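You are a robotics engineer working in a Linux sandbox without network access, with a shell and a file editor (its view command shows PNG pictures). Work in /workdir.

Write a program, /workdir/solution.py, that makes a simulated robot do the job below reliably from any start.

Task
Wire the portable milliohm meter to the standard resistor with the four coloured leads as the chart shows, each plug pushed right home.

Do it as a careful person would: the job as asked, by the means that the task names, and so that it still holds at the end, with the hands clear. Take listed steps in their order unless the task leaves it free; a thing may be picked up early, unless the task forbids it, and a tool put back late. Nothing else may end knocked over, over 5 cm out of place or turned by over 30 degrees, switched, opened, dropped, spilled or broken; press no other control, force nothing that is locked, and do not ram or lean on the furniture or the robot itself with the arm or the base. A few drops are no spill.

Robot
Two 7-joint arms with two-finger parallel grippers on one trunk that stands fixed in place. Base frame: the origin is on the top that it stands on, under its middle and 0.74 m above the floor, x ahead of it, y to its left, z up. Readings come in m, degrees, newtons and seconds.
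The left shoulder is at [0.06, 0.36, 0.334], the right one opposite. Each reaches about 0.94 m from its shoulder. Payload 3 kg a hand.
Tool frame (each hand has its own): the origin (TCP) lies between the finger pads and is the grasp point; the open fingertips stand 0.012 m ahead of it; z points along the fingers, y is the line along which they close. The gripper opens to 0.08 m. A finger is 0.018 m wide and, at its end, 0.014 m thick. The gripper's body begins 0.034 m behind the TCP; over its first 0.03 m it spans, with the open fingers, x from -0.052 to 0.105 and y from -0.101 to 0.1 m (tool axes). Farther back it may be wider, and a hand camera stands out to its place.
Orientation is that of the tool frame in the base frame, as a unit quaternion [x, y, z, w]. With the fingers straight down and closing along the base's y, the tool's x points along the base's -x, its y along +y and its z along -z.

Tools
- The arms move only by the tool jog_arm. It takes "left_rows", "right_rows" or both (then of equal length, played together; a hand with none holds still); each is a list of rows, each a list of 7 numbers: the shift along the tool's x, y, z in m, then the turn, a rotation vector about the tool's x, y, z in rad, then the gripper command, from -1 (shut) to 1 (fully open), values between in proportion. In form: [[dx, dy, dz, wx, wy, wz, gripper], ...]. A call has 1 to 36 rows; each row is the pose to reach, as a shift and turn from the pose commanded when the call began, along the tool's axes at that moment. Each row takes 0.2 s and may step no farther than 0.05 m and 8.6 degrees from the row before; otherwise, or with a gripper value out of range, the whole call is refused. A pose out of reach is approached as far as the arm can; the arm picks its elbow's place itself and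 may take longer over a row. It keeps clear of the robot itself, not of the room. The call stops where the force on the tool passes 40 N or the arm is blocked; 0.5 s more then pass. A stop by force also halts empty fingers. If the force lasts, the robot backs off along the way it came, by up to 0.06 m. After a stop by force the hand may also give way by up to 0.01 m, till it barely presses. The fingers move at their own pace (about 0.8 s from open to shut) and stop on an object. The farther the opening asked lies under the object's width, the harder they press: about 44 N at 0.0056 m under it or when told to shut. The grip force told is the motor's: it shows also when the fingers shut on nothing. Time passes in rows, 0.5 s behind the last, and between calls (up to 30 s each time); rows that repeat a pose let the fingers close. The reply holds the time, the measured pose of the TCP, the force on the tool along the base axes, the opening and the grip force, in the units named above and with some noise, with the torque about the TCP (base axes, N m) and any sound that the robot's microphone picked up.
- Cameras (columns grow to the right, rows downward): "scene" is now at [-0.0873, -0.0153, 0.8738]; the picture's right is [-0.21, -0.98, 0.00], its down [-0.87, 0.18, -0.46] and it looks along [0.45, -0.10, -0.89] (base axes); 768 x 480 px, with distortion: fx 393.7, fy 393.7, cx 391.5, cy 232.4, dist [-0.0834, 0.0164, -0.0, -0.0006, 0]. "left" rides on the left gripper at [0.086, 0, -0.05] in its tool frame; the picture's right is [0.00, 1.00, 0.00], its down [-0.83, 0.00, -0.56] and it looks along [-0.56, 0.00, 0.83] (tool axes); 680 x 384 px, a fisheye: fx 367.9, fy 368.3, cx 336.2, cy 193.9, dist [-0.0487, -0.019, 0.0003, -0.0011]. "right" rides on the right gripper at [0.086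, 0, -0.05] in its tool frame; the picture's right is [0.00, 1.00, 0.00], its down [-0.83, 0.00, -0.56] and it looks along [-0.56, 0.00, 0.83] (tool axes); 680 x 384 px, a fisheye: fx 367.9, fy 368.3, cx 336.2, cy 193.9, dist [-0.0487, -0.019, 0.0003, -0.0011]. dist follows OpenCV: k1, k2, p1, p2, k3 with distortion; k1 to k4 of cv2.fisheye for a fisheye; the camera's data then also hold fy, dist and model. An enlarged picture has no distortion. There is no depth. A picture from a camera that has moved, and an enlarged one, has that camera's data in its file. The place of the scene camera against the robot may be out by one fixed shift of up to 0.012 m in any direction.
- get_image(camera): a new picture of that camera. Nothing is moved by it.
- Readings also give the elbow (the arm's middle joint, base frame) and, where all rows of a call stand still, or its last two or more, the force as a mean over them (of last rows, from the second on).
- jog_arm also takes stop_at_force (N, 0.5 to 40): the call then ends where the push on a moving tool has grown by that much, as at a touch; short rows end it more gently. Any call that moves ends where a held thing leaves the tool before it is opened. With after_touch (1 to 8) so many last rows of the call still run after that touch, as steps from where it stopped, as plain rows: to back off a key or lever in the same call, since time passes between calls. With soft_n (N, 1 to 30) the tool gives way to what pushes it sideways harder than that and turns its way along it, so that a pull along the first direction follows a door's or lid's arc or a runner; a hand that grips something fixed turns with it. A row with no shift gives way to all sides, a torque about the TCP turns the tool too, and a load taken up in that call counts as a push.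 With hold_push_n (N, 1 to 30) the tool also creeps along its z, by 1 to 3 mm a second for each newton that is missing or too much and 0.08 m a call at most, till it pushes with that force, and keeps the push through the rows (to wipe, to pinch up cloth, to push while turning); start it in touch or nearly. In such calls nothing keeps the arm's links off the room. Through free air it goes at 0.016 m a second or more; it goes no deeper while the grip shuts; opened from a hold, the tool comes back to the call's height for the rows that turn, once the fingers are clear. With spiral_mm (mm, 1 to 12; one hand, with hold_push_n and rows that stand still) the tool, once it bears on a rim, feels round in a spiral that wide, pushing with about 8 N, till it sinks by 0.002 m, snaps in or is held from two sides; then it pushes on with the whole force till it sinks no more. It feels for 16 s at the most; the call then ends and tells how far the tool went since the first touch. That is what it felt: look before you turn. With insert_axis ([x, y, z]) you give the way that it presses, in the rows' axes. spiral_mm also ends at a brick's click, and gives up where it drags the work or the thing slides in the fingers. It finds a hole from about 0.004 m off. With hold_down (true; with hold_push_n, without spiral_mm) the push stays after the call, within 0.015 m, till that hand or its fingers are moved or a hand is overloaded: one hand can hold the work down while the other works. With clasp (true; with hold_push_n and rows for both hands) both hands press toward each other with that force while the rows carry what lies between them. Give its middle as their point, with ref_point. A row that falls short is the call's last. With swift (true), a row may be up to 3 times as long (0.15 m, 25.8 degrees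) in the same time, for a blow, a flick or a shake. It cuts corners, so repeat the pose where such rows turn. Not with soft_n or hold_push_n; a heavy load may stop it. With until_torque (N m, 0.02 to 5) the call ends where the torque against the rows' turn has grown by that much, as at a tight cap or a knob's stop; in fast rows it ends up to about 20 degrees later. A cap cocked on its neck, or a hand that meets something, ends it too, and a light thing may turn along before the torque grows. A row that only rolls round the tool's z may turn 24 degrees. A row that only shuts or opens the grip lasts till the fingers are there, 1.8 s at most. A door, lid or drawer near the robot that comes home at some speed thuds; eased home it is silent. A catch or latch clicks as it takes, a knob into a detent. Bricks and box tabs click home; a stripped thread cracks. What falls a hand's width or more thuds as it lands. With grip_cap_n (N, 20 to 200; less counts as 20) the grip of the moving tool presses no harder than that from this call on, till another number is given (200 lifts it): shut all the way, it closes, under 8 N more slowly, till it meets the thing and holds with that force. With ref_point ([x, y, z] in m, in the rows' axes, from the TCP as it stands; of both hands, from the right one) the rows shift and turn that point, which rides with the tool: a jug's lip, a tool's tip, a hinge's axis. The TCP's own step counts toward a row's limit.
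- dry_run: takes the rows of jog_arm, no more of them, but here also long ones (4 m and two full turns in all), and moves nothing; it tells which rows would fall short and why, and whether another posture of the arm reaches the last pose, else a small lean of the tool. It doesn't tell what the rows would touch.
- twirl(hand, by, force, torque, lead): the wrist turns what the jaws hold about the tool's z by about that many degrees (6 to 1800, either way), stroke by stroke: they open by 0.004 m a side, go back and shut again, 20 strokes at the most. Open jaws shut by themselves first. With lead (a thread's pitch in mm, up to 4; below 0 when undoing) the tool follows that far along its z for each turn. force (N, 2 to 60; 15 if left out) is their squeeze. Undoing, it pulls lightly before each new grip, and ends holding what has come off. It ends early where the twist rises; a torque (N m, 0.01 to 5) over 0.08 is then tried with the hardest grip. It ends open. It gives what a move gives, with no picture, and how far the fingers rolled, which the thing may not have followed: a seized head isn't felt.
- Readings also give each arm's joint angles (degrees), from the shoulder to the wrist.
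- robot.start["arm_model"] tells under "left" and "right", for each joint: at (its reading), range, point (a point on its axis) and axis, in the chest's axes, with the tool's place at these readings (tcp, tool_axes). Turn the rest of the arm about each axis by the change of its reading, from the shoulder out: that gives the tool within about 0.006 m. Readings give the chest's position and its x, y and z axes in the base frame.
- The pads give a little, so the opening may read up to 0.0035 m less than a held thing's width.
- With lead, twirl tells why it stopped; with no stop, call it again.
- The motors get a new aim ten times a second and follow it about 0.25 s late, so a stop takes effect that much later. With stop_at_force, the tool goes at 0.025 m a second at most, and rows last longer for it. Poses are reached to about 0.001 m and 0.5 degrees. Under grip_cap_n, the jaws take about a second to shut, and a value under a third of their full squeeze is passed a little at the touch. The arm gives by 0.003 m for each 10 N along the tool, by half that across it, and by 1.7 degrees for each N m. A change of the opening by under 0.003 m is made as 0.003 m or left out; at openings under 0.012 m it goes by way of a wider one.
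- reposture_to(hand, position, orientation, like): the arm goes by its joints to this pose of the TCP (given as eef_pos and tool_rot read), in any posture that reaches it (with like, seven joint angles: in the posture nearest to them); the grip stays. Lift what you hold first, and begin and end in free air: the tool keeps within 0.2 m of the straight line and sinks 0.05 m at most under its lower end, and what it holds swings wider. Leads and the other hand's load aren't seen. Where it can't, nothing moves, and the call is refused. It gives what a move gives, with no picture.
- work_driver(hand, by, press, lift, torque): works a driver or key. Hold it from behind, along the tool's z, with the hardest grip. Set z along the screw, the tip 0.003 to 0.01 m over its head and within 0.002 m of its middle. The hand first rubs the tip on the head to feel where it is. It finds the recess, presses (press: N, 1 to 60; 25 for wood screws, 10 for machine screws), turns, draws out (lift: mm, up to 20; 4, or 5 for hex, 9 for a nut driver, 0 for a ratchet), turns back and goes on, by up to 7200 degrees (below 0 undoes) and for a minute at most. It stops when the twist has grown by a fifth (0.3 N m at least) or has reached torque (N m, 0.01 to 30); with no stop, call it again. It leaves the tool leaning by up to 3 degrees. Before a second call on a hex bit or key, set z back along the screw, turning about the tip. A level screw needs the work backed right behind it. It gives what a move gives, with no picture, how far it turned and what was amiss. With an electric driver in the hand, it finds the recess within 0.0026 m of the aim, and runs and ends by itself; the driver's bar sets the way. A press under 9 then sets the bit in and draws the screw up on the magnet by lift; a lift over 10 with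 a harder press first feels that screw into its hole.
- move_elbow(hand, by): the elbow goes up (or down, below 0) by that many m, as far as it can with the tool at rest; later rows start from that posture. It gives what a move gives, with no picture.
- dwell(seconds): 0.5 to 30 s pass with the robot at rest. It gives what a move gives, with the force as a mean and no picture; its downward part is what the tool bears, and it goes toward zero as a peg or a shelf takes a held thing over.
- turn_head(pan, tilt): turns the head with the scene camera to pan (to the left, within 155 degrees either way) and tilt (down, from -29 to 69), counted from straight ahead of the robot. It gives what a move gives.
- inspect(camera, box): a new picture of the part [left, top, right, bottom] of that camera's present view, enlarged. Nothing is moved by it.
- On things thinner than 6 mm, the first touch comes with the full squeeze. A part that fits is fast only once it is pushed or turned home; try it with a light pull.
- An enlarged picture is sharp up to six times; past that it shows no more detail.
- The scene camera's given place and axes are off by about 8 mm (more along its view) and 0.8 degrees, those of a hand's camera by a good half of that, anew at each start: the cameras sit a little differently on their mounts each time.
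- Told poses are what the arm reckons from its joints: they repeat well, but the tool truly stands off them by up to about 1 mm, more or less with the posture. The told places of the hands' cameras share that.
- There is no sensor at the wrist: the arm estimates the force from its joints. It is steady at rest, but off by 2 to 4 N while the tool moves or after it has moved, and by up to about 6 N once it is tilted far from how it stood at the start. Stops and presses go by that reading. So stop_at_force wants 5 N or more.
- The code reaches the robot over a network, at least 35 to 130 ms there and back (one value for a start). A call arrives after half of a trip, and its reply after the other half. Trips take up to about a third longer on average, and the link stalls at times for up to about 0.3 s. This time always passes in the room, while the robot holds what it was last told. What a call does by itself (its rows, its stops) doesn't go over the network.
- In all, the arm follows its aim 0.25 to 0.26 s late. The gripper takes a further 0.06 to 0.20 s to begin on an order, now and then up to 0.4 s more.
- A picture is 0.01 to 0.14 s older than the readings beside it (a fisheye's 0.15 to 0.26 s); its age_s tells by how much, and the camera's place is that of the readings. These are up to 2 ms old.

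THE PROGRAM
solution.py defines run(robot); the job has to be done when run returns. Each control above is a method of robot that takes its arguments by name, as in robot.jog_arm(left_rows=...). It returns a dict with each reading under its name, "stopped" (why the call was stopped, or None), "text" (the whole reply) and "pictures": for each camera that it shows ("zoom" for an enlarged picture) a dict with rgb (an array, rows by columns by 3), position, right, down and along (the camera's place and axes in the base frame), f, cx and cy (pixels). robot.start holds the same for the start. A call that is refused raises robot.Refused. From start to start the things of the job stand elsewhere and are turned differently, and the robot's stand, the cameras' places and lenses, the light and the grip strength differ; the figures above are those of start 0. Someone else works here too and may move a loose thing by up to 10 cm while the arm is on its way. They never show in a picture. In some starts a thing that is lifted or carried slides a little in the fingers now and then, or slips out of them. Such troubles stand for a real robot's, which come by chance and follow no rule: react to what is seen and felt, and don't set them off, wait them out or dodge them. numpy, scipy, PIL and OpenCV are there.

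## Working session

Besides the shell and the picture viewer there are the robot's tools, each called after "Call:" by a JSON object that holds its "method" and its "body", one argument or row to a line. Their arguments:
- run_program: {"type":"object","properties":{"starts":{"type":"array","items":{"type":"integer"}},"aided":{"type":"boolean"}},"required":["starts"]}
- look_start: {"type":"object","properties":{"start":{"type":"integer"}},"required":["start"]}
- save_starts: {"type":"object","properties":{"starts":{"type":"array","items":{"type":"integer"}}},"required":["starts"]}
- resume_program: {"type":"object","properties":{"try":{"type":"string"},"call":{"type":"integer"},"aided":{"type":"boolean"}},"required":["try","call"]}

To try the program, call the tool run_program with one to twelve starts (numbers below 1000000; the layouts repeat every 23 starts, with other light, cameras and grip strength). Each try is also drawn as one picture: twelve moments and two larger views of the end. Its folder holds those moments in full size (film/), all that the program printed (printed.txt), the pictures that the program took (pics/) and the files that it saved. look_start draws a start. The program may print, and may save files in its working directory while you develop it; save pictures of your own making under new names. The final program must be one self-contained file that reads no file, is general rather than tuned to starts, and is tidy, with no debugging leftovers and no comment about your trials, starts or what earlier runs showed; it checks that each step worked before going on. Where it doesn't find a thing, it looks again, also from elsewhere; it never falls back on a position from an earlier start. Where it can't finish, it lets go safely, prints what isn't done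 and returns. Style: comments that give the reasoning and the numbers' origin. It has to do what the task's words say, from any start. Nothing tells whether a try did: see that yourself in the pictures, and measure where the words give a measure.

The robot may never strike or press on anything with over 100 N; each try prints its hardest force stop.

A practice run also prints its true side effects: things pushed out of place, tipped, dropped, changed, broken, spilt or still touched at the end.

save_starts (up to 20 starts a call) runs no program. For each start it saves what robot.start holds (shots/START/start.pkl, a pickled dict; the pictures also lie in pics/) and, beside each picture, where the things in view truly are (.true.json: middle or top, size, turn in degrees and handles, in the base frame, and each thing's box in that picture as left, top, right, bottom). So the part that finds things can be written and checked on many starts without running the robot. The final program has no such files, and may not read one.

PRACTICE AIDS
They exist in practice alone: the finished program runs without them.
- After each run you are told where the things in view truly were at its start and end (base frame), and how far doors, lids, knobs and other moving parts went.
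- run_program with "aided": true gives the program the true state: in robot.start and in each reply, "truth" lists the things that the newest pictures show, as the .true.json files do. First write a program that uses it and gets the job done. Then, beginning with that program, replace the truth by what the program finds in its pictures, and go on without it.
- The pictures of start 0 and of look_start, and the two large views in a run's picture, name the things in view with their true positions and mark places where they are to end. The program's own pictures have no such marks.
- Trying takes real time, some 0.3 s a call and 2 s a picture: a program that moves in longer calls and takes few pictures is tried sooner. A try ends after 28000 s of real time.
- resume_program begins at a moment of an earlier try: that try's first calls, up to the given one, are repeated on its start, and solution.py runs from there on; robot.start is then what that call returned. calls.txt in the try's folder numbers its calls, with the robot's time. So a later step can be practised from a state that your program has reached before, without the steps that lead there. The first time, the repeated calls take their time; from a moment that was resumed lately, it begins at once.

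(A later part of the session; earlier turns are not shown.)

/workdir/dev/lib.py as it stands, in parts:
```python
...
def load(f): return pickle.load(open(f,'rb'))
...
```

```bash
cd /workdir && cat src/30_plugs.py src/40_arms.py
```

```text
# ---------------------------------------------------------------------------- plugs

# A plug (m): a square body with rounded edges, the pin ahead of it, a boot and the cord behind.
BODY_HALF_LENGTH = 0.015
BODY_HALF_WIDTH = 0.006
BODY_ROUNDING = 0.002
PIN_LENGTH = 0.016
PIN_REACH = BODY_HALF_LENGTH + PIN_LENGTH
CORD_THICKNESS = 0.004


def likeness(rgb, colour):
    """From 0 to 1, how much pixels look like a lead of that colour.

    Each ramp lies between the lead's own values and those of its nearest look-alike: yellow for
    red, the wooden board for yellow, the shaded blue bench for green and black.
    """
    red, green, blue = np.moveaxis(rgb, -1, 0)
    top = np.maximum(np.maximum(red, green), blue) + 3.0
    if colour == "red":
        return ramp((red - np.maximum(green, blue)) / top, 0.25, 0.45)
    if colour == "yellow":
        return ramp((np.minimum(red, green) - blue) / top, 0.30, 0.43)
    if colour == "green":
        return ramp((green - np.maximum(red, blue)) / top, 0.10, 0.26)
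    tint = (top - 3.0 - np.minimum(np.minimum(red, green), blue)) / top
    return ramp(tint, 0.42, 0.26) * ramp(top, 140.0, 105.0) * (top > 3.0)


def colour_map(view, colour):
    if colour not in view.colours:
        view.colours[colour] = likeness(cv2.GaussianBlur(view.rgb, (0, 0), 0.6), colour).astype(np.float32)
    return view.colours[colour]


class Plug:
    """A plug's pose: the middle of its body, and axes (toward the pin, sideways, upward)."""

    def __init__(self, colour, middle, axes, score=0.0):
        self.colour, self.middle, self.axes, self.score = colour, np.asarray(middle, float), axes, score
        self.axis = axes[:, 0]
        self.tip = self.middle + PIN_REACH * self.axis

    def out_of(self, origin, axes):
        """This plug, given in a frame with that origin and those axes, in the frame round it."""
        return Plug(self.colour, origin + axes @ self.middle, axes @ self.axes, self.score)

    def into(self, origin, axes):
        return self.out_of(-origin @ axes, axes.T)


def level_axes(axis):
    """Axes with the first along axis and the second level."""
    side = unit(np.cross(UP, axis) + [0.0, 1e-9, 0.0])
    return np.column_stack([axis, side, np.cross(axis, side)])


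def stencil(along, across):
    return np.array(list(itertools.product(along, across))) / 1000.0


# Where a plug's colour has to be, and where not, in mm along and across it from the body's middle.
BODY_MARKS = stencil((-13, -9, -4, 0, 4, 9, 13), (-4, 0, 4))
BOOT_MARKS = stencil((-18, -20, -22, -25, -28), (0,))
FLANK_MARKS = stencil((-12, -6, 0, 6, 12), (-11, -8.5, 8.5, 11))
NECK_MARKS = stencil((-20, -24), (-9, -6, 6, 9))
FRONT_MARKS = stencil((19, 22, 26), (-4, 0, 4))


def plug_score(view, colour, middles, axes):
    """From 0 to 1, how well plugs with these middles and directions match the picture."""
    across = unit(np.cross(axes, middles - view.origin))

    def share(marks):
        points = (middles[:, None] + marks[:, :1] * axes[:, None] + marks[:, 1:] * across[:, None])
        return view.sample(points, colour_map(view, colour)).mean(1)

    clear = (1.0 - share(FLANK_MARKS)) * (1.0 - 0.6 * share(NECK_MARKS)) * (1.0 - 0.7 * share(FRONT_MARKS))
    return share(BODY_MARKS) ** 2 * (0.3 + 0.7 * share(BOOT_MARKS)) * clear


def distinct(found):
    """The likely ones among finds, best first and each once. A cord across a plug halves its score."""
    plugs = []
    for plug in sorted(found, key=lambda plug: -plug.score):
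        if plug.score > 0.3 and all(np.linalg.norm(plug.middle - other.middle) > 0.011 for other in plugs):
            plugs.append(plug)
    return plugs


def spot_plugs(view, colour, middle, half, height=BODY_HALF_WIDTH):
    """Plug-shaped blobs within a level window, best first, placed as if they lay at that height."""
    step = 0.0015
    grid = level_grid(middle, half, step, height)
    mask = (view.sample(grid, colour_map(view, colour)) > 0.5).astype(np.uint8)
    depth = cv2.GaussianBlur(cv2.distanceTransform(mask, cv2.DIST_L2, 5), (0, 0), 1.0) * step
    # A cord is 2 mm deep, a plug's body 6 mm, and more where it lies nearer to the camera.
    cores = (depth > 0.0037) & (depth < 0.014) & (depth == cv2.dilate(depth, np.ones((11, 11))))
    seeds = []
    for seed in grid[cores].astype(float):
        if all(np.linalg.norm(seed - other) > 0.007 for other in seeds):
            seeds.append(seed)
    tries = np.array(list(itertools.product(np.arange(0, 360, 10), np.arange(-12, 13, 3) / 1000.0)))
    axes = heading(tries[:, 0])
    found = []
    for seed in seeds:
        middles = seed + axes * tries[:, 1:]
        scores = plug_score(view, colour, middles, axes)
        best = scores.argmax()
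        found.append(Plug(colour, middles[best], level_axes(axes[best]), float(scores[best])))
    return distinct(found)


def outline(plug, view):
    """The body's two sides and its front as that view shows them: points from the body's middle,
    and their outward directions."""
    sight = unit(plug.middle - view.origin)
    across = unit(np.cross(plug.axis, sight))
    ahead, toward = np.cross(sight, across), np.cross(plug.axis, across)
    inner = BODY_HALF_WIDTH - BODY_ROUNDING
    half_width = inner * np.abs(across @ plug.axes).sum() + BODY_ROUNDING
    sides = [(station * plug.axis + half_width * normal, normal)
             for normal in (across, -across) for station in np.linspace(-0.012, 0.012, 11)]
    edge = ((BODY_HALF_LENGTH - BODY_ROUNDING) * plug.axis + inner * np.sign(ahead @ toward) * toward
            + BODY_ROUNDING * ahead)
    front = [(edge + offset * across, ahead) for offset in np.linspace(-0.0036, 0.0036, 7)]
    return np.array(sides), np.array(front)


def edge_contrast(view, colour, points, normals):
    """From -1 to 1, how sharply the colour ends at an outline (the last axis but one)."""
    steps = normals[..., None, :] * np.linspace(0.0002, 0.0014, 4)[:, None]
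    inside, outside = (view.sample(points[..., None, :] + way * steps, colour_map(view, colour))
                       for way in (-1, 1))
    return (inside - outside).mean((-1, -2))


def fit_plug(view, plug, normal, reach, turn):
    """Slides (within reach) and turns (within turn, degrees) the plug in the plane square to
    normal until its outline fits the view. Its score is then the contrast of that outline."""
    across = np.cross(normal, plug.axis)
    middle, axes = plug.middle, plug.axes
    for span, angle in ((reach, turn), (reach / 5, turn / 5)):
        sides, front = outline(Plug(plug.colour, middle, axes), view)
        turns = Rotation.from_rotvec(np.radians(np.linspace(-angle, angle, 21))[:, None] * normal).as_matrix()
        shifts = np.linspace(-span, span, 21)[:, None] * across
        points, normals = np.einsum("tij,pkj->ktpi", turns, sides)
        contrast = edge_contrast(view, plug.colour, middle + shifts[:, None, None] + points, normals)
        shift, turned = np.unravel_index(contrast.argmax(), contrast.shape)
        middle, axes = middle + shifts[shift], turns[turned] @ axes
        points, normals = np.einsum("ij,pkj->kpi", turns[turned], front)
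        slides = np.linspace(-span, span, 41)[:, None] * axes[:, 0]
        ending = edge_contrast(view, plug.colour, middle + slides[:, None] + points, normals)
        if ending.max() > 0.25:
            middle = middle + slides[ending.argmax()]
    return Plug(plug.colour, middle, axes, float(contrast.max()))


def locate_plugs(views, colour, middle, half):
    """The plugs that two views agree on, best first. Where their lines of sight meet tells a
    plug's height, and rules out look-alikes on the floor or on the hand itself."""
    plugs = []
    heights = np.arange(-0.002, PANEL_HEIGHT + 0.02, 0.002)[:, None]
    for first, second in (views, views[::-1]):
        for blob in spot_plugs(first, colour, middle, half):
            sight = blob.middle - first.origin
            middles = first.origin + sight * (heights - first.origin[2]) / sight[2]
            axes = np.broadcast_to(blob.axis, middles.shape)
            scores = np.sqrt(plug_score(first, colour, middles, axes) * plug_score(second, colour, middles, axes))
            weights = np.maximum(scores - 0.8 * scores.max(), 0.0) + 1e-9
            plugs.append(Plug(colour, np.average(middles, 0, weights), blob.axes, float(scores.max())))
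    return distinct(plugs)


# ---------------------------------------------------------------------------- arms

# A hand's pose is (x, y, z, yaw, tilt): the TCP, the direction toward which the hand leans, and
# by how many degrees. The fingers always close along a level line. With a tilt above 0 the
# camera is on the upper side.
DOWN = np.diag([-1.0, 1.0, -1.0])
CAMERA_PLACE = np.array([0.086, 0.0, -0.05])
CAMERA_SIGHT = unit([-0.56, 0.0, 0.83])
CAMERA_DOWN_TILT = 34.0
FULL_OPENING = 0.08
# A little under the limits of a row, since the commanded pose is known only as it is measured.
ROW_STEP = 0.045
ROW_TURN = 8.0
# 22 rows turn by under 180 degrees, where a rotation vector is still unambiguous.
CALL_ROWS = 22


def tool_axes(pose):
    return Rotation.from_euler("ZY", pose[3:], degrees=True).as_matrix() @ DOWN


def pose_with(local, place, yaw, tilt):
    """The hand pose that puts the tool-frame point local at place."""
    pose = np.array([0.0, 0.0, 0.0, yaw, tilt])
    pose[:3] = place - tool_axes(pose) @ local
    return pose


def viewpoint(target, distance, yaw, tilt):
    """The hand pose whose camera looks at target from that distance."""
    return pose_with(CAMERA_PLACE + distance * CAMERA_SIGHT, np.asarray(target), yaw, tilt)


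def shifted(pose, shift):
    return pose + np.append(shift, (0.0, 0.0))


class Setback(Exception):
    """A step did not work; the caller may put things right and try again."""


class Arm:
    """One arm with its gripper and camera. Both arms share one dict of the latest readings."""

    def __init__(self, robot, readings, side):
        self.robot, self.readings, self.side = robot, readings, side
        self.sign = 1.0 if side == "left" else -1.0
        self.base = np.add(readings["chest position"], robot.start["arm_model"][side]["point"][0])
        self.mount = np.zeros(6)
        self.opening = FULL_OPENING

    def reading(self, name):
        return np.array(self.readings[f"{self.side}_{name}"], float)

    def pose(self):
        """The measured pose. The last joint tells which whole turn its yaw is in."""
        place = self.reading("eef_pos")
        axes = Rotation.from_quat(self.reading("tool_rot")).as_matrix()
        yaw = wrap(yaw_of(axes[:, 1]) - 90.0,
                   yaw_of(place - self.base) + self.sign * self.reading("joint angles")[6])
        return np.array([*place, yaw, np.degrees(np.arctan2(-axes[:, 2] @ heading(yaw), -axes[2, 2]))])

    def easy_yaw(self, place, yaw):
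        """That direction, in the whole turn nearest the middle of the last joint's range (-45)."""
        return wrap(yaw, yaw_of(place - self.base) - 45.0 * self.sign)

    def path(self, goals, step=ROW_STEP, turn=ROW_TURN):
        poses = [self.pose()]
        for goal in goals:
            change = goal - poses[-1]
            count = max(1.0, np.linalg.norm(change[:3]) / step, np.linalg.norm(change[3:]) / turn)
            poses += list(np.linspace(poses[-1], goal, int(np.ceil(count)) + 1)[1:])
        return poses[1:]

    def rows(self, poses):
        place = self.reading("eef_pos")
        axes = Rotation.from_quat(self.reading("tool_rot")).as_matrix()
        return [np.concatenate([(pose[:3] - place) @ axes,
                                Rotation.from_matrix(axes.T @ tool_axes(pose)).as_rotvec()])
                for pose in poses]

    def arguments(self, rows):
        grip = 2.0 * self.opening / FULL_OPENING - 1.0
        return {f"{self.side}_rows": [[*map(float, row), grip] for row in rows]}

    def jog(self, rows, **options):
        reply = self.robot.jog_arm(**self.arguments(rows), **options)
        self.readings.update(reply)
        return reply

    def reaches(self, *goals):
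        poses = self.path(goals, 4 * ROW_STEP, 4 * ROW_TURN)
        return "every row is in reach" in self.robot.dry_run(**self.arguments(self.rows(poses)))["text"]

    def move(self, *goals, step=ROW_STEP):
        """Goes through free air by way of the goals, and checks that it has arrived."""
        poses = self.path(goals, step)
        for part in np.array_split(poses, -(-len(poses) // CALL_ROWS)):
            if np.linalg.norm(self.rows(part[:1])[0] / ([0.05] * 3 + [0.15] * 3), np.inf) > 1.0:
                break
            stopped = self.jog(self.rows(part))["stopped"]
            if stopped:
                raise Setback(f"the {self.side} arm {stopped}")
        miss = self.pose() - goals[-1]
        if np.linalg.norm(miss[:3]) > 0.008 or np.abs(wrap(miss[3:])).max() > 3.0:
            raise Setback(f"the {self.side} arm fell short of its goal")

    def feel(self, goal, force, step=0.005):
        """Goes slowly toward goal; tells whether it touched something on the way."""
        return bool(self.jog(self.rows(self.path([goal], step)), stop_at_force=force)["stopped"])

    def grip(self, opening):
        """Opens or shuts the fingers where they are; gives the opening that they reach."""
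        self.opening = opening
        self.jog(np.zeros((2, 6)))
        return float(self.reading("width"))

    def look(self, points=None, margin=0.0):
        """A picture from the hand's camera; enlarged, if points (with a margin in m) are given."""
        if points is None:
            self.lens = self.robot.get_image(camera=self.side)["pictures"][self.side]
            return View(self.lens, self.mount)
        axes = Rotation.from_quat(self.reading("tool_rot")).as_matrix()
        along = axes @ CAMERA_SIGHT
        wide = View({**self.lens, "position": self.reading("eef_pos") + axes @ CAMERA_PLACE,
                     "right": axes[:, 1], "down": np.cross(along, axes[:, 1]), "along": along}, self.mount)
        return View(enlarge(self.robot, self.side, wide, points, margin), self.mount)


def enlarge(robot, camera, wide, points, margin):
    """The enlarged picture of that part of the wide view which holds the points and a margin."""
    corners = margin * np.concatenate([wide.axes.T[:2], -wide.axes.T[:2]])
    pixels = wide.project(np.reshape(points, (-1, 1, 3)) + corners).reshape(-1, 2)
    low = np.clip(pixels.min(0), 0, wide.size - 40)
    high = np.clip(pixels.max(0), low + 40, wide.size)
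    return robot.inspect(camera=camera, box=[int(v) for v in (*low, *high)])["pictures"]["zoom"]
```

```bash
cd /workdir && cat dev/mk.sh dev/wrap.py dev/e7.py dev/e8.py dev/lib.py dev/mont.py
```

```text
#!/bin/bash
# usage: mk.sh [extra files]; builds the practice solution
cd /workdir; cat src/[0-9]*.py "$@" dev/wrap.py > solution.py; python3 -m py_compile solution.py && wc -l solution.py


# ======================= practice-only wrapper =======================
import pickle, time, traceback, os
np.set_printoptions(precision=4, suppress=True, linewidth=220)
class Spy:
    def __init__(s, robot):
        s.r = robot; s.start = robot.start; s.Refused = robot.Refused; s.n = 0; s.t0 = time.time()
        s.truth = robot.start.get('truth'); s.state = {k: v for k, v in robot.start.items() if k not in ('pictures', 'truth')}
        s.tag = ''
    def __getattr__(s, name):
        def call(**k):
            t = time.time(); r = getattr(s.r, name)(**k); s.n += 1
            if 'left_eef_pos' in r: s.state.update({a: b for a, b in r.items() if a not in ('pictures', 'truth')})
            head = '#%d %s t=%s w=%.0f(%.1f)' % (s.n, name, s.state.get('t'), time.time() - s.t0, time.time() - t)
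            if name == 'jog_arm':
                for h in ('left', 'right'):
                    if h + '_rows' in k:
                        ex = [l for l in r['text'].split('\n') if l.startswith(('heard', 'the ', 'stopped')) or 'short' in l]
                        print(head, h, len(k[h + '_rows']), {a: b for a, b in k.items() if 'rows' not in a and 'axis' not in a} or '', r[h + '_eef_pos'], 'F', r[h + '_contact_force'], 'w', r[h + '_width'], 'q', [round(v) for v in r[h + '_joint angles']], ex or '')
            elif name == 'dry_run':
                print(head, r['text'][:160].replace('\n', ' | '))
            elif name in ('get_image', 'inspect'):
                s.truth = r.get('truth')
                p = dict(list(r['pictures'].values())[0])
                f = 'x%03d_%s_%s' % (s.n, k['camera'], s.tag)
                cv2.imwrite(f + '.png', p['rgb'][:, :, ::-1])
                p.pop('rgb')
                arm = ARMS.get(k['camera'])
                pickle.dump(dict(pic=p, truth=s.truth, state=dict(s.state), mount=arm.mount if arm else np.zeros(6)), open(f + '.pkl', 'wb'))
                print(head, f)
            else:
                print(head, r.get('stopped'))
            return r
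        return call
ARMS = {}
_arm_init = Arm.__init__
def _init(self, robot, readings, side):
    _arm_init(self, robot, readings, side); ARMS[side] = self
Arm.__init__ = _init
def true_plugs(truth, colour=None):
    out = []
    for t in truth or []:
        if 'banana' in t['name'] and (colour is None or t['name'].startswith(colour)):
            tl = np.radians(t['tilt']); a = heading(t['yaw'] - 90.0) * np.sin(tl) - UP * np.cos(tl)
            p = Plug(t['name'].split()[0], np.array(t['centre']) - 0.008 * a, level_axes(a), 1.0); p.t = t; out.append(p)
    return out
def show(colour):
    for t in SPY.truth or []:
        if colour in t['name'] and 'lead' not in t['name']: print('      T', t['name'], t['centre'], t['yaw'], t['tilt'], t['foot_top_z'])
_run = run
def run(robot):
    global SPY
    SPY = Spy(robot)
    try:
        _run(SPY)
    except Exception:
        print(traceback.format_exc())
    print('WALL %.0f SIM %s' % (time.time() - SPY.t0, SPY.state.get('t'))); print(' ' * 3000)

GRASP_TILT=48.0
def grasp_pose(arm,plug,tilt=GRASP_TILT,back=0.013):
    yaw=arm.easy_yaw(plug.middle,yaw_of(-plug.axis))
    p=plug.middle+heading(yaw)*back
    t=np.radians(tilt)
    p[2]=plug.middle[2]-0.006+0.012*np.cos(t)+0.009*abs(np.sin(t))+0.0017
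    return np.array([*p,yaw,tilt])
def run(robot):
    readings=dict(robot.start)
    arms={s:Arm(robot,readings,s) for s in('left','right')}
    rest={'left':viewpoint([0.3,0.38,0],0.37,0,34),'right':viewpoint([0.28,-0.57,0],0.37,0,34)}
    for s,a in arms.items():
        p=a.pose(); p[0]=min(p[0],0.5); p[2]=max(p[2],0.33); a.move(p,rest[s])
    P={}
    for s,a in arms.items():
        robot.tag='cal'
        a.move(viewpoint([0.32,-0.1,0.068],0.3,0,34)); v=a.look()
        col=find_collars(v,(0.32,-0.1),(0.18,0.36))
        panels={p:match_panel(v,col,p) for p in PANEL_HALF}
        mid=np.array([*((panels['meter']+panels['resistor'])/2)[:2],0.068])+[-0.02,0.01,0]
        views=[v]
        for pose in (viewpoint(mid,0.24,-90*a.sign,20),viewpoint(mid,0.2,-180*a.sign,0),np.array([*(mid+[0.06,0,0.13]),-180*a.sign,-39])):
            a.move(pose); views.append(a.look())
        S=[]
        for v in views:
            col=find_collars(v,mid,(0.09,0.22)); N=[];PX=[]
            for n,(pn,k,l) in SOCKETS.items():
                for c,kk in col:
                    if np.linalg.norm(c-on_panel(panels[pn],l))<0.021: N.append(n);PX.append(v.project(c))
            if N: S.append((v.picture,N,np.array(PX)))
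        a.mount,P[s],rms=calibrate(S,panels); print('CAL',a.mount,P[s],rms)
        a.move(viewpoint(mid+[0.05,0.2*a.sign,0],0.3,-90*a.sign,20),rest[s])
    done=[]
    for colour,s,socks in (('yellow','left',('U+','P1')),('green','right',('P2','U-')),('red','left',('I+','C1')),('black','right',('C2','I-'))):
      a=arms[s]
      for k,name in enumerate(socks):
        try:
            print('=====',colour,name)
            robot.tag=f'{colour}{k}_survey'
            a.opening=0.08
            my=P[s]['meter'][1]
            if k==0: a.move(viewpoint([0.25,my+(0.36 if a.sign>0 else -0.53),0],0.4,0,25))
            else: a.move(viewpoint([0.28,my+(0.25 if a.sign>0 else -0.43),0],0.4,-45*a.sign,25))
            a.look()
            T=robot.truth+robot.get_image(camera='scene')['truth']
            show(colour)
            plugs=[p for p in true_plugs(T,colour) if p.middle[2]<0.03]
            plugs.sort(key=lambda p:a.sign*p.middle[1])
            for plug in plugs:
                g=grasp_pose(a,plug); pre=shifted(g,[0,0,0.05]); hi=shifted(g,[0,0,0.16])
                # crude clearance against the board
                pts=g[:3]+np.array([[-0.052,0.03,-0.046],[-0.052,-0.03,-0.046],[-0.02,0.1,-0.035],[-0.02,-0.1,-0.035],[-0.052,0,-0.082],[0,0,0]])@tool_axes(g).T
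                c=P[s]['meter'][:2]+[0.055,-0.09]
                if np.any(np.all(np.abs(pts[:,:2]-c)<[0.165,0.225],1)): print('NOT CLEAR',plug.middle,g); continue
                if a.reaches(hi,pre,g): break
                print('NOT REACHED',plug.middle,g)
            else:
                print('SKIP',colour,name); break
            a.opening=0.03
            robot.tag=f'{colour}{k}_side'
            side=shifted(g,heading(g[3])*0.06+[0,0,0.08])
            if a.reaches(hi,side):
                a.move(hi,side); a.look(plug.middle,0.05)
                a.move(pre)
            else: a.move(hi,pre)
            robot.tag=f'{colour}{k}_pre'
            a.look(plug.middle,0.05); show(colour)
            plug2=min(true_plugs(robot.truth,colour),key=lambda p:np.linalg.norm(p.middle-plug.middle),default=None)
            if plug2 is None or np.linalg.norm(plug2.middle-plug.middle)>0.003: print('MOVED!!!')
            if plug2 is None: break
            plug=plug2; g=grasp_pose(a,plug)
            a.opening=0.024
            a.move(shifted(g,[0,0,0.018]))
            a.feel(g,8)
            w=a.grip(0.0)
            now=a.pose(); R=tool_axes(now)
            tip=(plug.tip-now[:3])@R; tip[1]=0; ax=plug.axis@R; th=np.degrees(np.arctan2(ax[0],ax[2]))
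            print('HELD',w,tip,th)
            def inhand(tag):
                robot.tag=f'{colour}{k}_{tag}'
                robot.inspect(camera=s,box=[250,190,424,384])
                now=a.pose(); R=tool_axes(now)
                q=min(true_plugs(robot.truth,colour),key=lambda p:np.linalg.norm(p.middle-now[:3]),default=None)
                if q is not None: print('INHAND',tag,((np.array(q.t['centre'])-now[:3])@R*1000).round(1),q.t['yaw'],q.t['tilt'],now[3:].round(1))
            inhand('shut')
            sock=on_panel(P[s][SOCKETS[name][0]],SOCKETS[name][2])
            yaw=-180*a.sign
            up=np.array([*(g[:2]+0.04*heading(g[3])[:2]),0.24,g[3],10])
            stage=np.array([sock[0]-0.02,sock[1],0.24,yaw,0])
            a.move(shifted(g,[0,0,0.05]),up,stage)
            robot.tag=f'{colour}{k}_stage'
            v=a.look(); show(colour); show('meter'); show('resistor')
            inhand('held')
            col=[c for c,_ in find_collars(v,sock,(0.03,0.03)) if np.linalg.norm(c-sock)<0.012]
            print('SOCKET',sock,[(c-sock)*1000 for c in col])
            if col: sock=col[0]
            over=pose_with(tip,sock+[0,0,0.008],yaw,-th)
            a.move(shifted(over,[0,0,0.04]))
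            a.move(over,step=0.012)
            inhand('over')
            robot.tag=f'{colour}{k}_over'
            wide=View(robot.start['pictures']['scene'])
            enlarge(robot,'scene',wide,mid,0.26)
            now=a.pose()
            q=min(true_plugs(robot.truth,colour),key=lambda p:np.linalg.norm(p.middle-now[:3]))
            err=np.array(q.t['centre'])-sock-[0,0,0.031]
            print('ERR',err*1000,q.t['tilt'])
            if np.linalg.norm(err)>0.02: raise Setback('lost')
            if np.linalg.norm(err)>0.004: over[:3]-=err; a.move(over)
            home=shifted(over,[0,0,-0.0244])
            a.feel(home,7,step=0.003)
            left=a.pose()[2]-home[2]; print('LEFT',left*1000)
            axis=[float(x) for x in -UP@tool_axes(over)]
            if left>0.011:
                a.jog(np.zeros((2,6)),hold_push_n=12,spiral_mm=5,insert_axis=axis)
                left=a.pose()[2]-home[2]; print('LEFT',left*1000)
            if left<0.011:
                a.jog(np.zeros((8,6)),hold_push_n=30,insert_axis=axis)
                left=a.pose()[2]-home[2]; print('LEFT',left*1000)
            f=a.reading('contact_force')[2]
            a.jog([np.r_[UP@tool_axes(over)*max(f-3,0)*0.00021,0,0,0]])
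            a.grip(0.022)
            now=a.pose(); back=shifted(now,-0.04*tool_axes(now)[:,2])
            a.move(back,np.array([back[0],back[1],0.25,yaw,-20]),np.array([0.33,back[1]+0.1*a.sign,0.28,yaw/2,10]))
            robot.tag=f'{colour}{k}_after'
            enlarge(robot,'scene',wide,mid,0.26); show(colour); show('meter'); show('resistor')
            a.look()
        except Setback as e:
            print('SETBACK',e); a.grip(0.03); p=a.pose(); p[2]=0.28; a.move(p)
      a.move(rest[s])
    robot.tag='end'
    enlarge(robot,'scene',wide,mid,0.26); show('banana')

def run(robot):
    readings=dict(robot.start)
    print(list(readings))
    robot.start['arm_model']={'left':{'point':[[0.06,0.36,0]]},'right':{'point':[[0.06,-0.36,0]]}}
    a=Arm(robot,readings,'left'); b=Arm(robot,readings,'right'); a.opening=0
    obs=pose_with(CAMERA_PLACE,np.array([0.28,-0.45,0.23]),-90,95)
    try:
        r=robot.reposture_to(hand='right',position=list(map(float,obs[:3])),orientation=list(map(float,Rotation.from_matrix(tool_axes(obs)).as_quat())),like=[-40,20,0,130,0,100,30]); print(r['text']); readings.update(r)
    except robot.Refused as e: print('REFUSED',e); b.move(obs)
    print(b.pose(),obs)
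    for i in range(3):
        v=b.look(); p=b.reading('eef_pos'); R=Rotation.from_quat(b.reading('tool_rot')).as_matrix()
        print(p,b.reading('tool_rot'),v.picture['position'],((v.picture['position']-p)@R*1000).round(1),v.picture['along']@R)
        readings.update(robot.dwell(seconds=0.5))
    tip=np.array([0.0216,0,0.0393]); sock=np.array([0.2822,0.0222,0.0684])
    for d in (15,10,7):
        over=pose_with(tip,sock+[0,0,0.006],-180,-42+d)
        if d==15:
            a.move(shifted(over,[0,0,0.04])); b.look(sock+[0,0,0.07],0.05); a.look()
        a.move(over,step=0.01); a.move(over)
        for i in range(2):
            v=a.look(); p=a.reading('eef_pos'); R=Rotation.from_quat(a.reading('tool_rot')).as_matrix()
            print(p,a.reading('tool_rot'),v.picture['position'],((v.picture['position']-p)@R*1000).round(1),v.picture['along']@R)
            readings.update(robot.dwell(seconds=0.5))
        home=shifted(over,[0,0,-0.0224])
        a.feel(home,7,step=0.003)
        left=a.pose()[2]-home[2]; print('LEFT',d,left*1000)
        axis=[float(x) for x in -UP@tool_axes(over)]
        a.jog(np.zeros((2,6)),hold_push_n=12,spiral_mm=3,insert_axis=axis)
        left=a.pose()[2]-home[2]; print('LEFT',left*1000)
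        b.look(sock+[0,0,0.02],0.05); show('yellow'); show('meter')
        if d<15:
          for i in range(2):
            a.jog(np.zeros((6,6)),hold_push_n=18 if d==10 else 30,insert_axis=axis)
            left=a.pose()[2]-home[2]; print('LEFT',left*1000, a.reading('wrist_torque'))
          b.look(sock+[0,0,0.02],0.05); show('yellow'); show('meter')
        if d>7: a.jog(a.rows(a.path([shifted(a.pose(),[0,0,0.025])],0.005)))
import glob,pickle,time,sys,os
for f in sorted(glob.glob('/workdir/src/[0-9]*.py')): exec(compile(open(f).read(),f,'exec'))
np.set_printoptions(precision=4,suppress=True,linewidth=200)
def load(f): return pickle.load(open(f,'rb'))
from mont import mont
def true_plugs(truth):
    out=[]
    for t in truth:
        if 'banana' in t['name']:
            a=heading(t['yaw']-90.0); out.append((t['name'].split()[0],np.array(t['centre'])-0.008*a,a,t))
    return out
def loadx(f):
    f=f[:-4]; d=load(f+'.pkl'); d['pic']['rgb']=cv2.imread(f+'.png')[:,:,::-1].copy(); d['view']=View(d['pic'],d['mount']); return d
def tplugs(truth, colour=None):
    out = []
    for t in truth or []:
        if 'banana' in t['name'] and (colour is None or t['name'].startswith(colour)):
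            tl = np.radians(t['tilt']); a = heading(t['yaw'] - 90.0) * np.sin(tl) - UP * np.cos(tl)
            p = Plug(t['name'].split()[0], np.array(t['centre']) - 0.008 * a, level_axes(a), 1.0); p.t = t; out.append(p)
    return out
import sys,cv2,numpy as np
def mont(files,out,cols=2,scale=1.0,labels=None):
    ims=[cv2.imread(f) if isinstance(f,str) else f for f in files]
    ims=[cv2.resize(i,None,fx=scale,fy=scale,interpolation=cv2.INTER_AREA if scale<1 else cv2.INTER_CUBIC) for i in ims]
    h=max(i.shape[0] for i in ims);w=max(i.shape[1] for i in ims)
    rows=(len(ims)+cols-1)//cols
    M=np.zeros((rows*h,cols*w,3),np.uint8)
    for k,i in enumerate(ims):
        r,c=divmod(k,cols)
        M[r*h:r*h+i.shape[0],c*w:c*w+i.shape[1]]=i
        l=labels[k] if labels else (files[k][-40:] if isinstance(files[k],str) else str(k))
        cv2.putText(M,l,(c*w+3,r*h+14),0,0.45,(0,255,255),1)
    cv2.imwrite(out,M)
if __name__=='__main__':
    mont(sys.argv[4:],sys.argv[1],int(sys.argv[2]),float(sys.argv[3]))
```

View /workdir/start0/pics/000_scene.png

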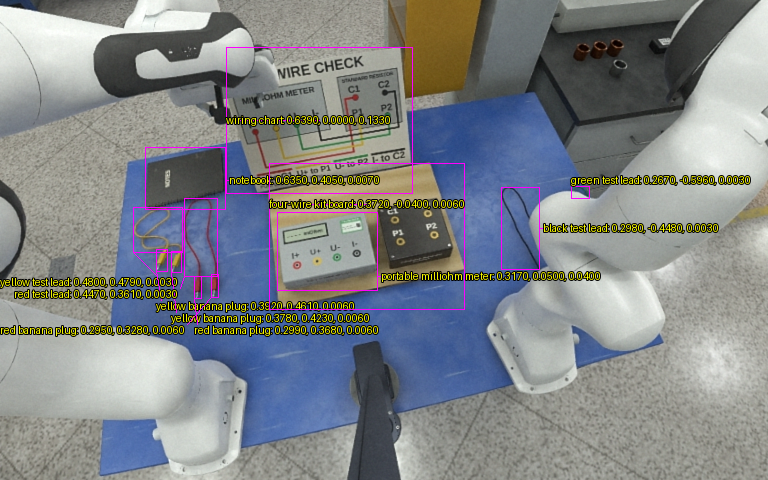

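```bash
cd /workdir && ls runs/009_start0 runs/009_start0/film; ls shots/0 shots/0/pics; cat dev/kin0.py; python3 -c "
import pickle
d=pickle.load(open('shots/0/start.pkl','rb'))
print(d.keys()); print(d['arm_model']); print(d['text'])
"; cat shots/0/pics/000_scene.true.json | head -150
```

```text
runs/009_start0:
calls.txt
film
film.png
pics
printed.txt
solution.py
x004_left_cal.pkl
x004_left_cal.png
x006_left_cal.pkl
x006_left_cal.png
x008_left_cal.pkl
x008_left_cal.png
x010_left_cal.pkl
x010_left_cal.png
x014_right_cal.pkl
x014_right_cal.png
x016_right_cal.pkl
x016_right_cal.png
x018_right_cal.pkl
x018_right_cal.png
x020_right_cal.pkl
x020_right_cal.png
x024_left_yellow0_survey.pkl
x024_left_yellow0_survey.png
x025_scene_yellow0_survey.pkl
x025_scene_yellow0_survey.png
x029_left_yellow0_side.pkl
x029_left_yellow0_side.png
x031_left_yellow0_pre.pkl
x031_left_yellow0_pre.png
x035_left_yellow0_shut.pkl
x035_left_yellow0_shut.png
x038_left_yellow0_stage.pkl
x038_left_yellow0_stage.png
x039_left_yellow0_held.pkl
x039_left_yellow0_held.png
x042_left_yellow0_over.pkl
x042_left_yellow0_over.png
x043_scene_yellow0_over.pkl
x043_scene_yellow0_over.png
x050_scene_yellow0_after.pkl
x050_scene_yellow0_after.png
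x051_left_yellow0_after.pkl
x051_left_yellow0_after.png
x053_left_yellow1_survey.pkl
x053_left_yellow1_survey.png
x054_scene_yellow1_survey.pkl
x054_scene_yellow1_survey.png
x059_right_green0_survey.pkl
x059_right_green0_survey.png
x060_scene_green0_survey.pkl
x060_scene_green0_survey.png
x064_right_green0_side.pkl
x064_right_green0_side.png
x066_right_green0_pre.pkl
x066_right_green0_pre.png
x070_right_green0_shut.pkl
x070_right_green0_shut.png
x075_right_green1_survey.pkl
x075_right_green1_survey.png
x076_scene_green1_survey.pkl
x076_scene_green1_survey.png
x083_left_red0_survey.pkl
x083_left_red0_survey.png
x084_scene_red0_survey.pkl
x084_scene_red0_survey.png
x088_left_red0_side.pkl
x088_left_red0_side.png
x090_left_red0_pre.pkl
x090_left_red0_pre.png
x094_left_red0_shut.pkl
x094_left_red0_shut.png
x097_left_red0_stage.pkl
x097_left_red0_stage.png
x098_left_red0_held.pkl
x098_left_red0_held.png
x101_left_red0_over.pkl
x101_left_red0_over.png
x102_scene_red0_over.pkl
x102_scene_red0_over.png
x108_scene_red0_after.pkl
x108_scene_red0_after.png
x109_left_red0_after.pkl
x109_left_red0_after.png
x111_left_red1_survey.pkl
x111_left_red1_survey.png
x112_scene_red1_survey.pkl
x112_scene_red1_survey.png
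x117_right_black0_survey.pkl
x117_right_black0_survey.png
x118_scene_black0_survey.pkl
x118_scene_black0_survey.png
x124_right_black0_side.pkl
x124_right_black0_side.png
x126_right_black0_pre.pkl
x126_right_black0_pre.png
x130_right_black0_shut.pkl
x130_right_black0_shut.png
x135_right_black1_survey.pkl
x135_right_black1_survey.png
x136_scene_black1_survey.pkl
x136_scene_black1_survey.png
x142_right_black1_side.pkl
x142_right_black1_side.png
x144_right_black1_pre.pkl
x144_right_black1_pre.png
x148_right_black1_shut.pkl
x148_right_black1_shut.png
x153_scene_end.pkl
x153_scene_end.png

runs/009_start0/film:
00_0s.png
01_18s.png
02_31s.png
03_46s.png
04_59s.png
05_73s.png
06_81s.png
07_93s.png
08_107s.png
09_123s.png
10_133s.png
11_154s.png
shots/0:
pics
start.pkl

shots/0/pics:
000_left.json
000_left.png
000_left.true.json
000_right.json
000_right.png
000_right.true.json
000_scene.json
000_scene.png
000_scene.true.json
import numpy as np
from scipy.spatial.transform import Rotation as Rot
class Kin:
    def __init__(s,start,h):
        m=start['arm_model'][h]; c=np.array(start['chest position'])
        s.q0=np.radians(m['at']); s.lim=np.radians(m['range']); s.P=np.array(m['point'])+c; s.A=np.array(m['axis']); s.A/=np.linalg.norm(s.A,axis=1)[:,None]
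        s.tcp=np.array(m['tcp'])+c; s.R=Rot.from_matrix(np.array(m['tool_axes']).T).as_matrix()
        s.K=np.array([np.cross(np.eye(3),a) for a in s.A]); s.K2=s.K@s.K
    def fk(s,q):
        d=q-s.q0
        E=np.eye(3)+np.sin(d)[:,None,None]*s.K+(1-np.cos(d))[:,None,None]*s.K2
        R=np.eye(3);t=np.zeros(3);P=np.zeros((7,3));A=np.zeros((7,3))
        for i in range(7):
            P[i]=R@s.P[i]+t;A[i]=R@s.A[i]
            R=R@E[i]; t=P[i]-R@s.P[i]
        return R@s.tcp+t,R@s.R,P,A
    def ik(s,p,R,q,it=60):
        q=q.copy()
        for _ in range(it):
            p1,R1,P,A=s.fk(q)
            e=np.r_[p-p1,0.3*Rot.from_matrix(R@R1.T).as_rotvec()]
            if np.linalg.norm(e)<3e-4: return q
            J=np.r_[np.cross(A,p1-P).T,0.3*A.T]
            dq=J.T@np.linalg.solve(J@J.T+1e-4*np.eye(6),e)
            dq*=min(1,0.4/np.abs(dq).max())
            q=np.clip(q+dq,s.lim[:,0],s.lim[:,1])
        return None
dict_keys(['stopped', 'text', 't', 'left_eef_pos', 'left_tool_rot', 'left_contact_force', 'left_wrist_torque', 'left_width', 'left_grip_force', 'left_joint angles', 'left_elbow', 'right_eef_pos', 'right_tool_rot', 'right_contact_force', 'right_wrist_torque', 'right_width', 'right_grip_force', 'right_joint angles', 'right_elbow', 'chest position', 'chest axes', 'head pan, tilt', 'pictures', 'arm_model'])
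{'left': {'at': [16.79, -3.23, 5.05, 126.1, 0.41, 57.03, 21.63], 'range': [[-164.0, 164.0], [-99.0, 99.0], [-164.0, 164.0], [6.0, 174.0], [-164.0, 164.0], [-33.0, 179.0], [-209.0, 119.0]], 'point': [[0.06, 0.36, 0.0], [0.06, 0.36, 0.0], [0.043, 0.3651, 0.3155], [0.1194, 0.3345, 0.3202], [0.4606, 0.1985, 0.181], [0.4606, 0.1985, 0.181], [0.5425, 0.166, 0.0741]], 'axis': [[0.0, 0.0, -1.0], [0.2888, 0.9574, 0.0], [0.0539, -0.0163, -0.9984], [0.3719, 0.9283, 0.005], [-0.7806, 0.3098, 0.5429], [0.3683, 0.9297, -0.0011], [-0.001, 0.0016, 1.0]], 'slides': [False, False, False, False, False, False, False], 'tcp': [0.5426, 0.1658, -0.0259], 'tool_axes': [[-1.0, -0.0003, -0.001], [-0.0003, 1.0, -0.0016], [0.001, -0.0016, -1.0]]}, 'right': {'at': [-81.0, -1.86, 17.4, 118.28, 0.64, 63.52, -63.88], 'range': [[-164.0, 164.0], [-99.0, 99.0], [-164.0, 164.0], [6.0, 174.0], [-164.0, 164.0], [-33.0, 179.0], [-209.0, 119.0]], 'point': [[0.06, -0.36, 0.0], [0.06, -0.36, 0.0], [0.0584, -0.3499, 0.3159], [0.0951, -0.4237, 0.3184], [0.2634, -0.7649, 0.2209], [0.2634, -0.7649, 0.2209], [0.3021, -0.8439, 0.1139]], 'axis': [[0.0, 0.0, 1.0], [0.9877, 0.1565, 0.0], [-0.0051, 0.0321, 0.9995], [0.8957, 0.4446, -0.0097], [0.394, -0.8036, -0.4461], [0.8979, 0.4402, 0.0002], [0.0001, 0.0004, -1.0]], 'slides': [False, False, False, False, False, False, False], 'tcp': [0.3021, -0.8439, 0.0139], 'tool_axes': [[-1.0, 0.0002, -0.0001], [0.0002, 1.0, 0.0004], [0.0001, 0.0004, -1.0]]}}
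t: 0.0
left_eef_pos: [0.5423, 0.1658, 0.308]
left_tool_rot: [0.0, 1.0, -0.001, 0.001]
left_contact_force: [0.0, 0.0, 0.0]
left_wrist_torque: [0.0, 0.0, 0.0]
left_width: 0.08
left_grip_force: 0.1
left_joint angles: [16.8, -3.2, 5.1, 126.1, 0.4, 57.0, 21.6]
left_elbow: [0.1188, 0.3341, 0.654]
right_eef_pos: [0.3023, -0.8439, 0.348]
right_tool_rot: [0.0, 1.0, 0.0, 0.0]
right_contact_force: [0.0, 0.0, 0.0]
right_wrist_torque: [0.0, 0.0, 0.0]
right_width: 0.08
right_grip_force: 0.1
right_joint angles: [-81.0, -1.9, 17.4, 118.3, 0.6, 63.5, -63.9]
right_elbow: [0.0951, -0.4241, 0.652]
chest position: [0.0001, 0.0001, 0.3339]
chest axes: [[1.0, 0.0, 0.0], [0.0, 1.0, 0.0], [0.0, 0.0, 1.0]]
head pan, tilt: [-11.9, 62.4]
{"time_s": 0.0, "things": [{"name": "yellow test lead", "centre": [0.48, 0.479, 0.003], "corners": [[0.55, 0.461, 0.002], [0.515, 0.533, 0.003], [0.439, 0.5, 0.002], [0.407, 0.412, 0.006]], "top_z": 0.006, "box": [133, 207, 182, 252]}, {"name": "yellow banana plug", "centre": [0.392, 0.461, 0.006], "size": [0.012, 0.012, 0.046], "yaw": -111.0, "tilt": 90, "foot_top_z": [0.0, 0.012], "box": [156, 249, 167, 271]}, {"name": "yellow banana plug", "centre": [0.378, 0.423, 0.006], "size": [0.012, 0.012, 0.046], "yaw": -111.0, "tilt": 90, "foot_top_z": [0.0, 0.012], "box": [171, 251, 181, 272]}, {"name": "red test lead", "centre": [0.447, 0.361, 0.003], "corners": [[0.551, 0.345, 0.002], [0.55, 0.386, 0.002], [0.33, 0.365, 0.006], [0.326, 0.325, 0.006]], "top_z": 0.006, "box": [184, 198, 217, 276]}, {"name": "red banana plug", "centre": [0.299, 0.368, 0.006], "size": [0.012, 0.012, 0.046], "yaw": -96.0, "tilt": 90, "foot_top_z": [0.0, 0.012], "box": [194, 276, 201, 298]}, {"name": "red banana plug", "centre": [0.295, 0.328, 0.006], "size": [0.012, 0.012, 0.046], "yaw": -96.0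, "tilt": 90, "foot_top_z": [0.0, 0.012], "box": [211, 274, 218, 297]}, {"name": "black test lead", "centre": [0.298, -0.448, 0.003], "corners": [[0.41, -0.455, 0.002], [0.405, -0.427, 0.002], [0.174, -0.437, 0.006], [0.177, -0.477, 0.006]], "top_z": 0.006, "box": [501, 187, 539, 269]}, {"name": "black banana plug", "centre": [0.143, -0.44, 0.006], "size": [0.012, 0.012, 0.046], "yaw": -86.0, "tilt": 90, "foot_top_z": [0.0, 0.012]}, {"name": "black banana plug", "centre": [0.146, -0.48, 0.006], "size": [0.012, 0.012, 0.046], "yaw": -86.0, "tilt": 90, "foot_top_z": [0.0, 0.012]}, {"name": "green test lead", "centre": [0.267, -0.596, 0.003], "corners": [[0.372, -0.622, 0.002], [0.159, -0.534, 0.006], [0.145, -0.571, 0.006], [0.366, -0.649, 0.002]], "top_z": 0.006, "box": [571, 186, 589, 198]}, {"name": "green banana plug", "centre": [0.131, -0.523, 0.006], "size": [0.012, 0.012, 0.046], "yaw": -111.0, "tilt": 90, "foot_top_z": [0.0, 0.012]}, {"name": "green banana plug", "centre": [0.116, -0.56, 0.006], "size": [0.012, 0.012, 0.046], "yaw": -111.0, "tilt": 90, "foot_top_z": [0.0, 0.012]}, {"name": "wiring chart", "centre": [0.639, 0.0, 0.133], "size": [0.42, 0.193, 0.265], "yaw": -90.0, "tilt": 0, "foot_top_z": [0.0, 0.265], "box": [226, 47, 412, 193]}, {"name": "portable milliohm meter", "centre": [0.317, 0.05, 0.04], "size": [0.21, 0.14, 0.056], "yaw": -90.0, "tilt": 0, "foot_top_z": [0.012, 0.068], "box": [277, 212, 377, 290]}, {"name": "notebook", "centre": [0.635, 0.405, 0.007], "size": [0.155, 0.21, 0.013], "yaw": 2.0, "tilt": 0, "foot_top_z": [0.0, 0.013], "box": [145, 147, 225, 209]}, {"name": "four-wire kit board", "centre": [0.372, -0.04, 0.006], "size": [0.44, 0.32, 0.012], "yaw": -90.0, "tilt": 0, "foot_top_z": [0.0, 0.012], "box": [269, 163, 464, 309]}]}
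```

```bash
cd /workdir && python3 dev/mont.py /tmp/m.png 4 0.6 runs/009_start*/x*_scene_end.png; python3 - <<'E'
import json,numpy as np
for s in range(23):
    T=json.load(open(f'shots/{s}/pics/000_scene.true.json'))['things']
    m=[t for t in T if 'milliohm' in t['name']][0]['centre'][:2]
    print(s,m,' | '.join(f"{t['name'][0]} {t['centre'][0]:.2f},{t['centre'][1]:.2f},{t['yaw']+90:.0f}" for t in T if 'banana' in t['name']))
E
```

```text
0 [0.317, 0.05] y 0.39,0.46,-21 | y 0.38,0.42,-21 | r 0.30,0.37,-6 | r 0.29,0.33,-6 | b 0.14,-0.44,4 | b 0.15,-0.48,4 | g 0.13,-0.52,-21 | g 0.12,-0.56,-21Traceback (most recent call last):
  File "<stdin>", line 4, in <module>
IndexError: list index out of range
```

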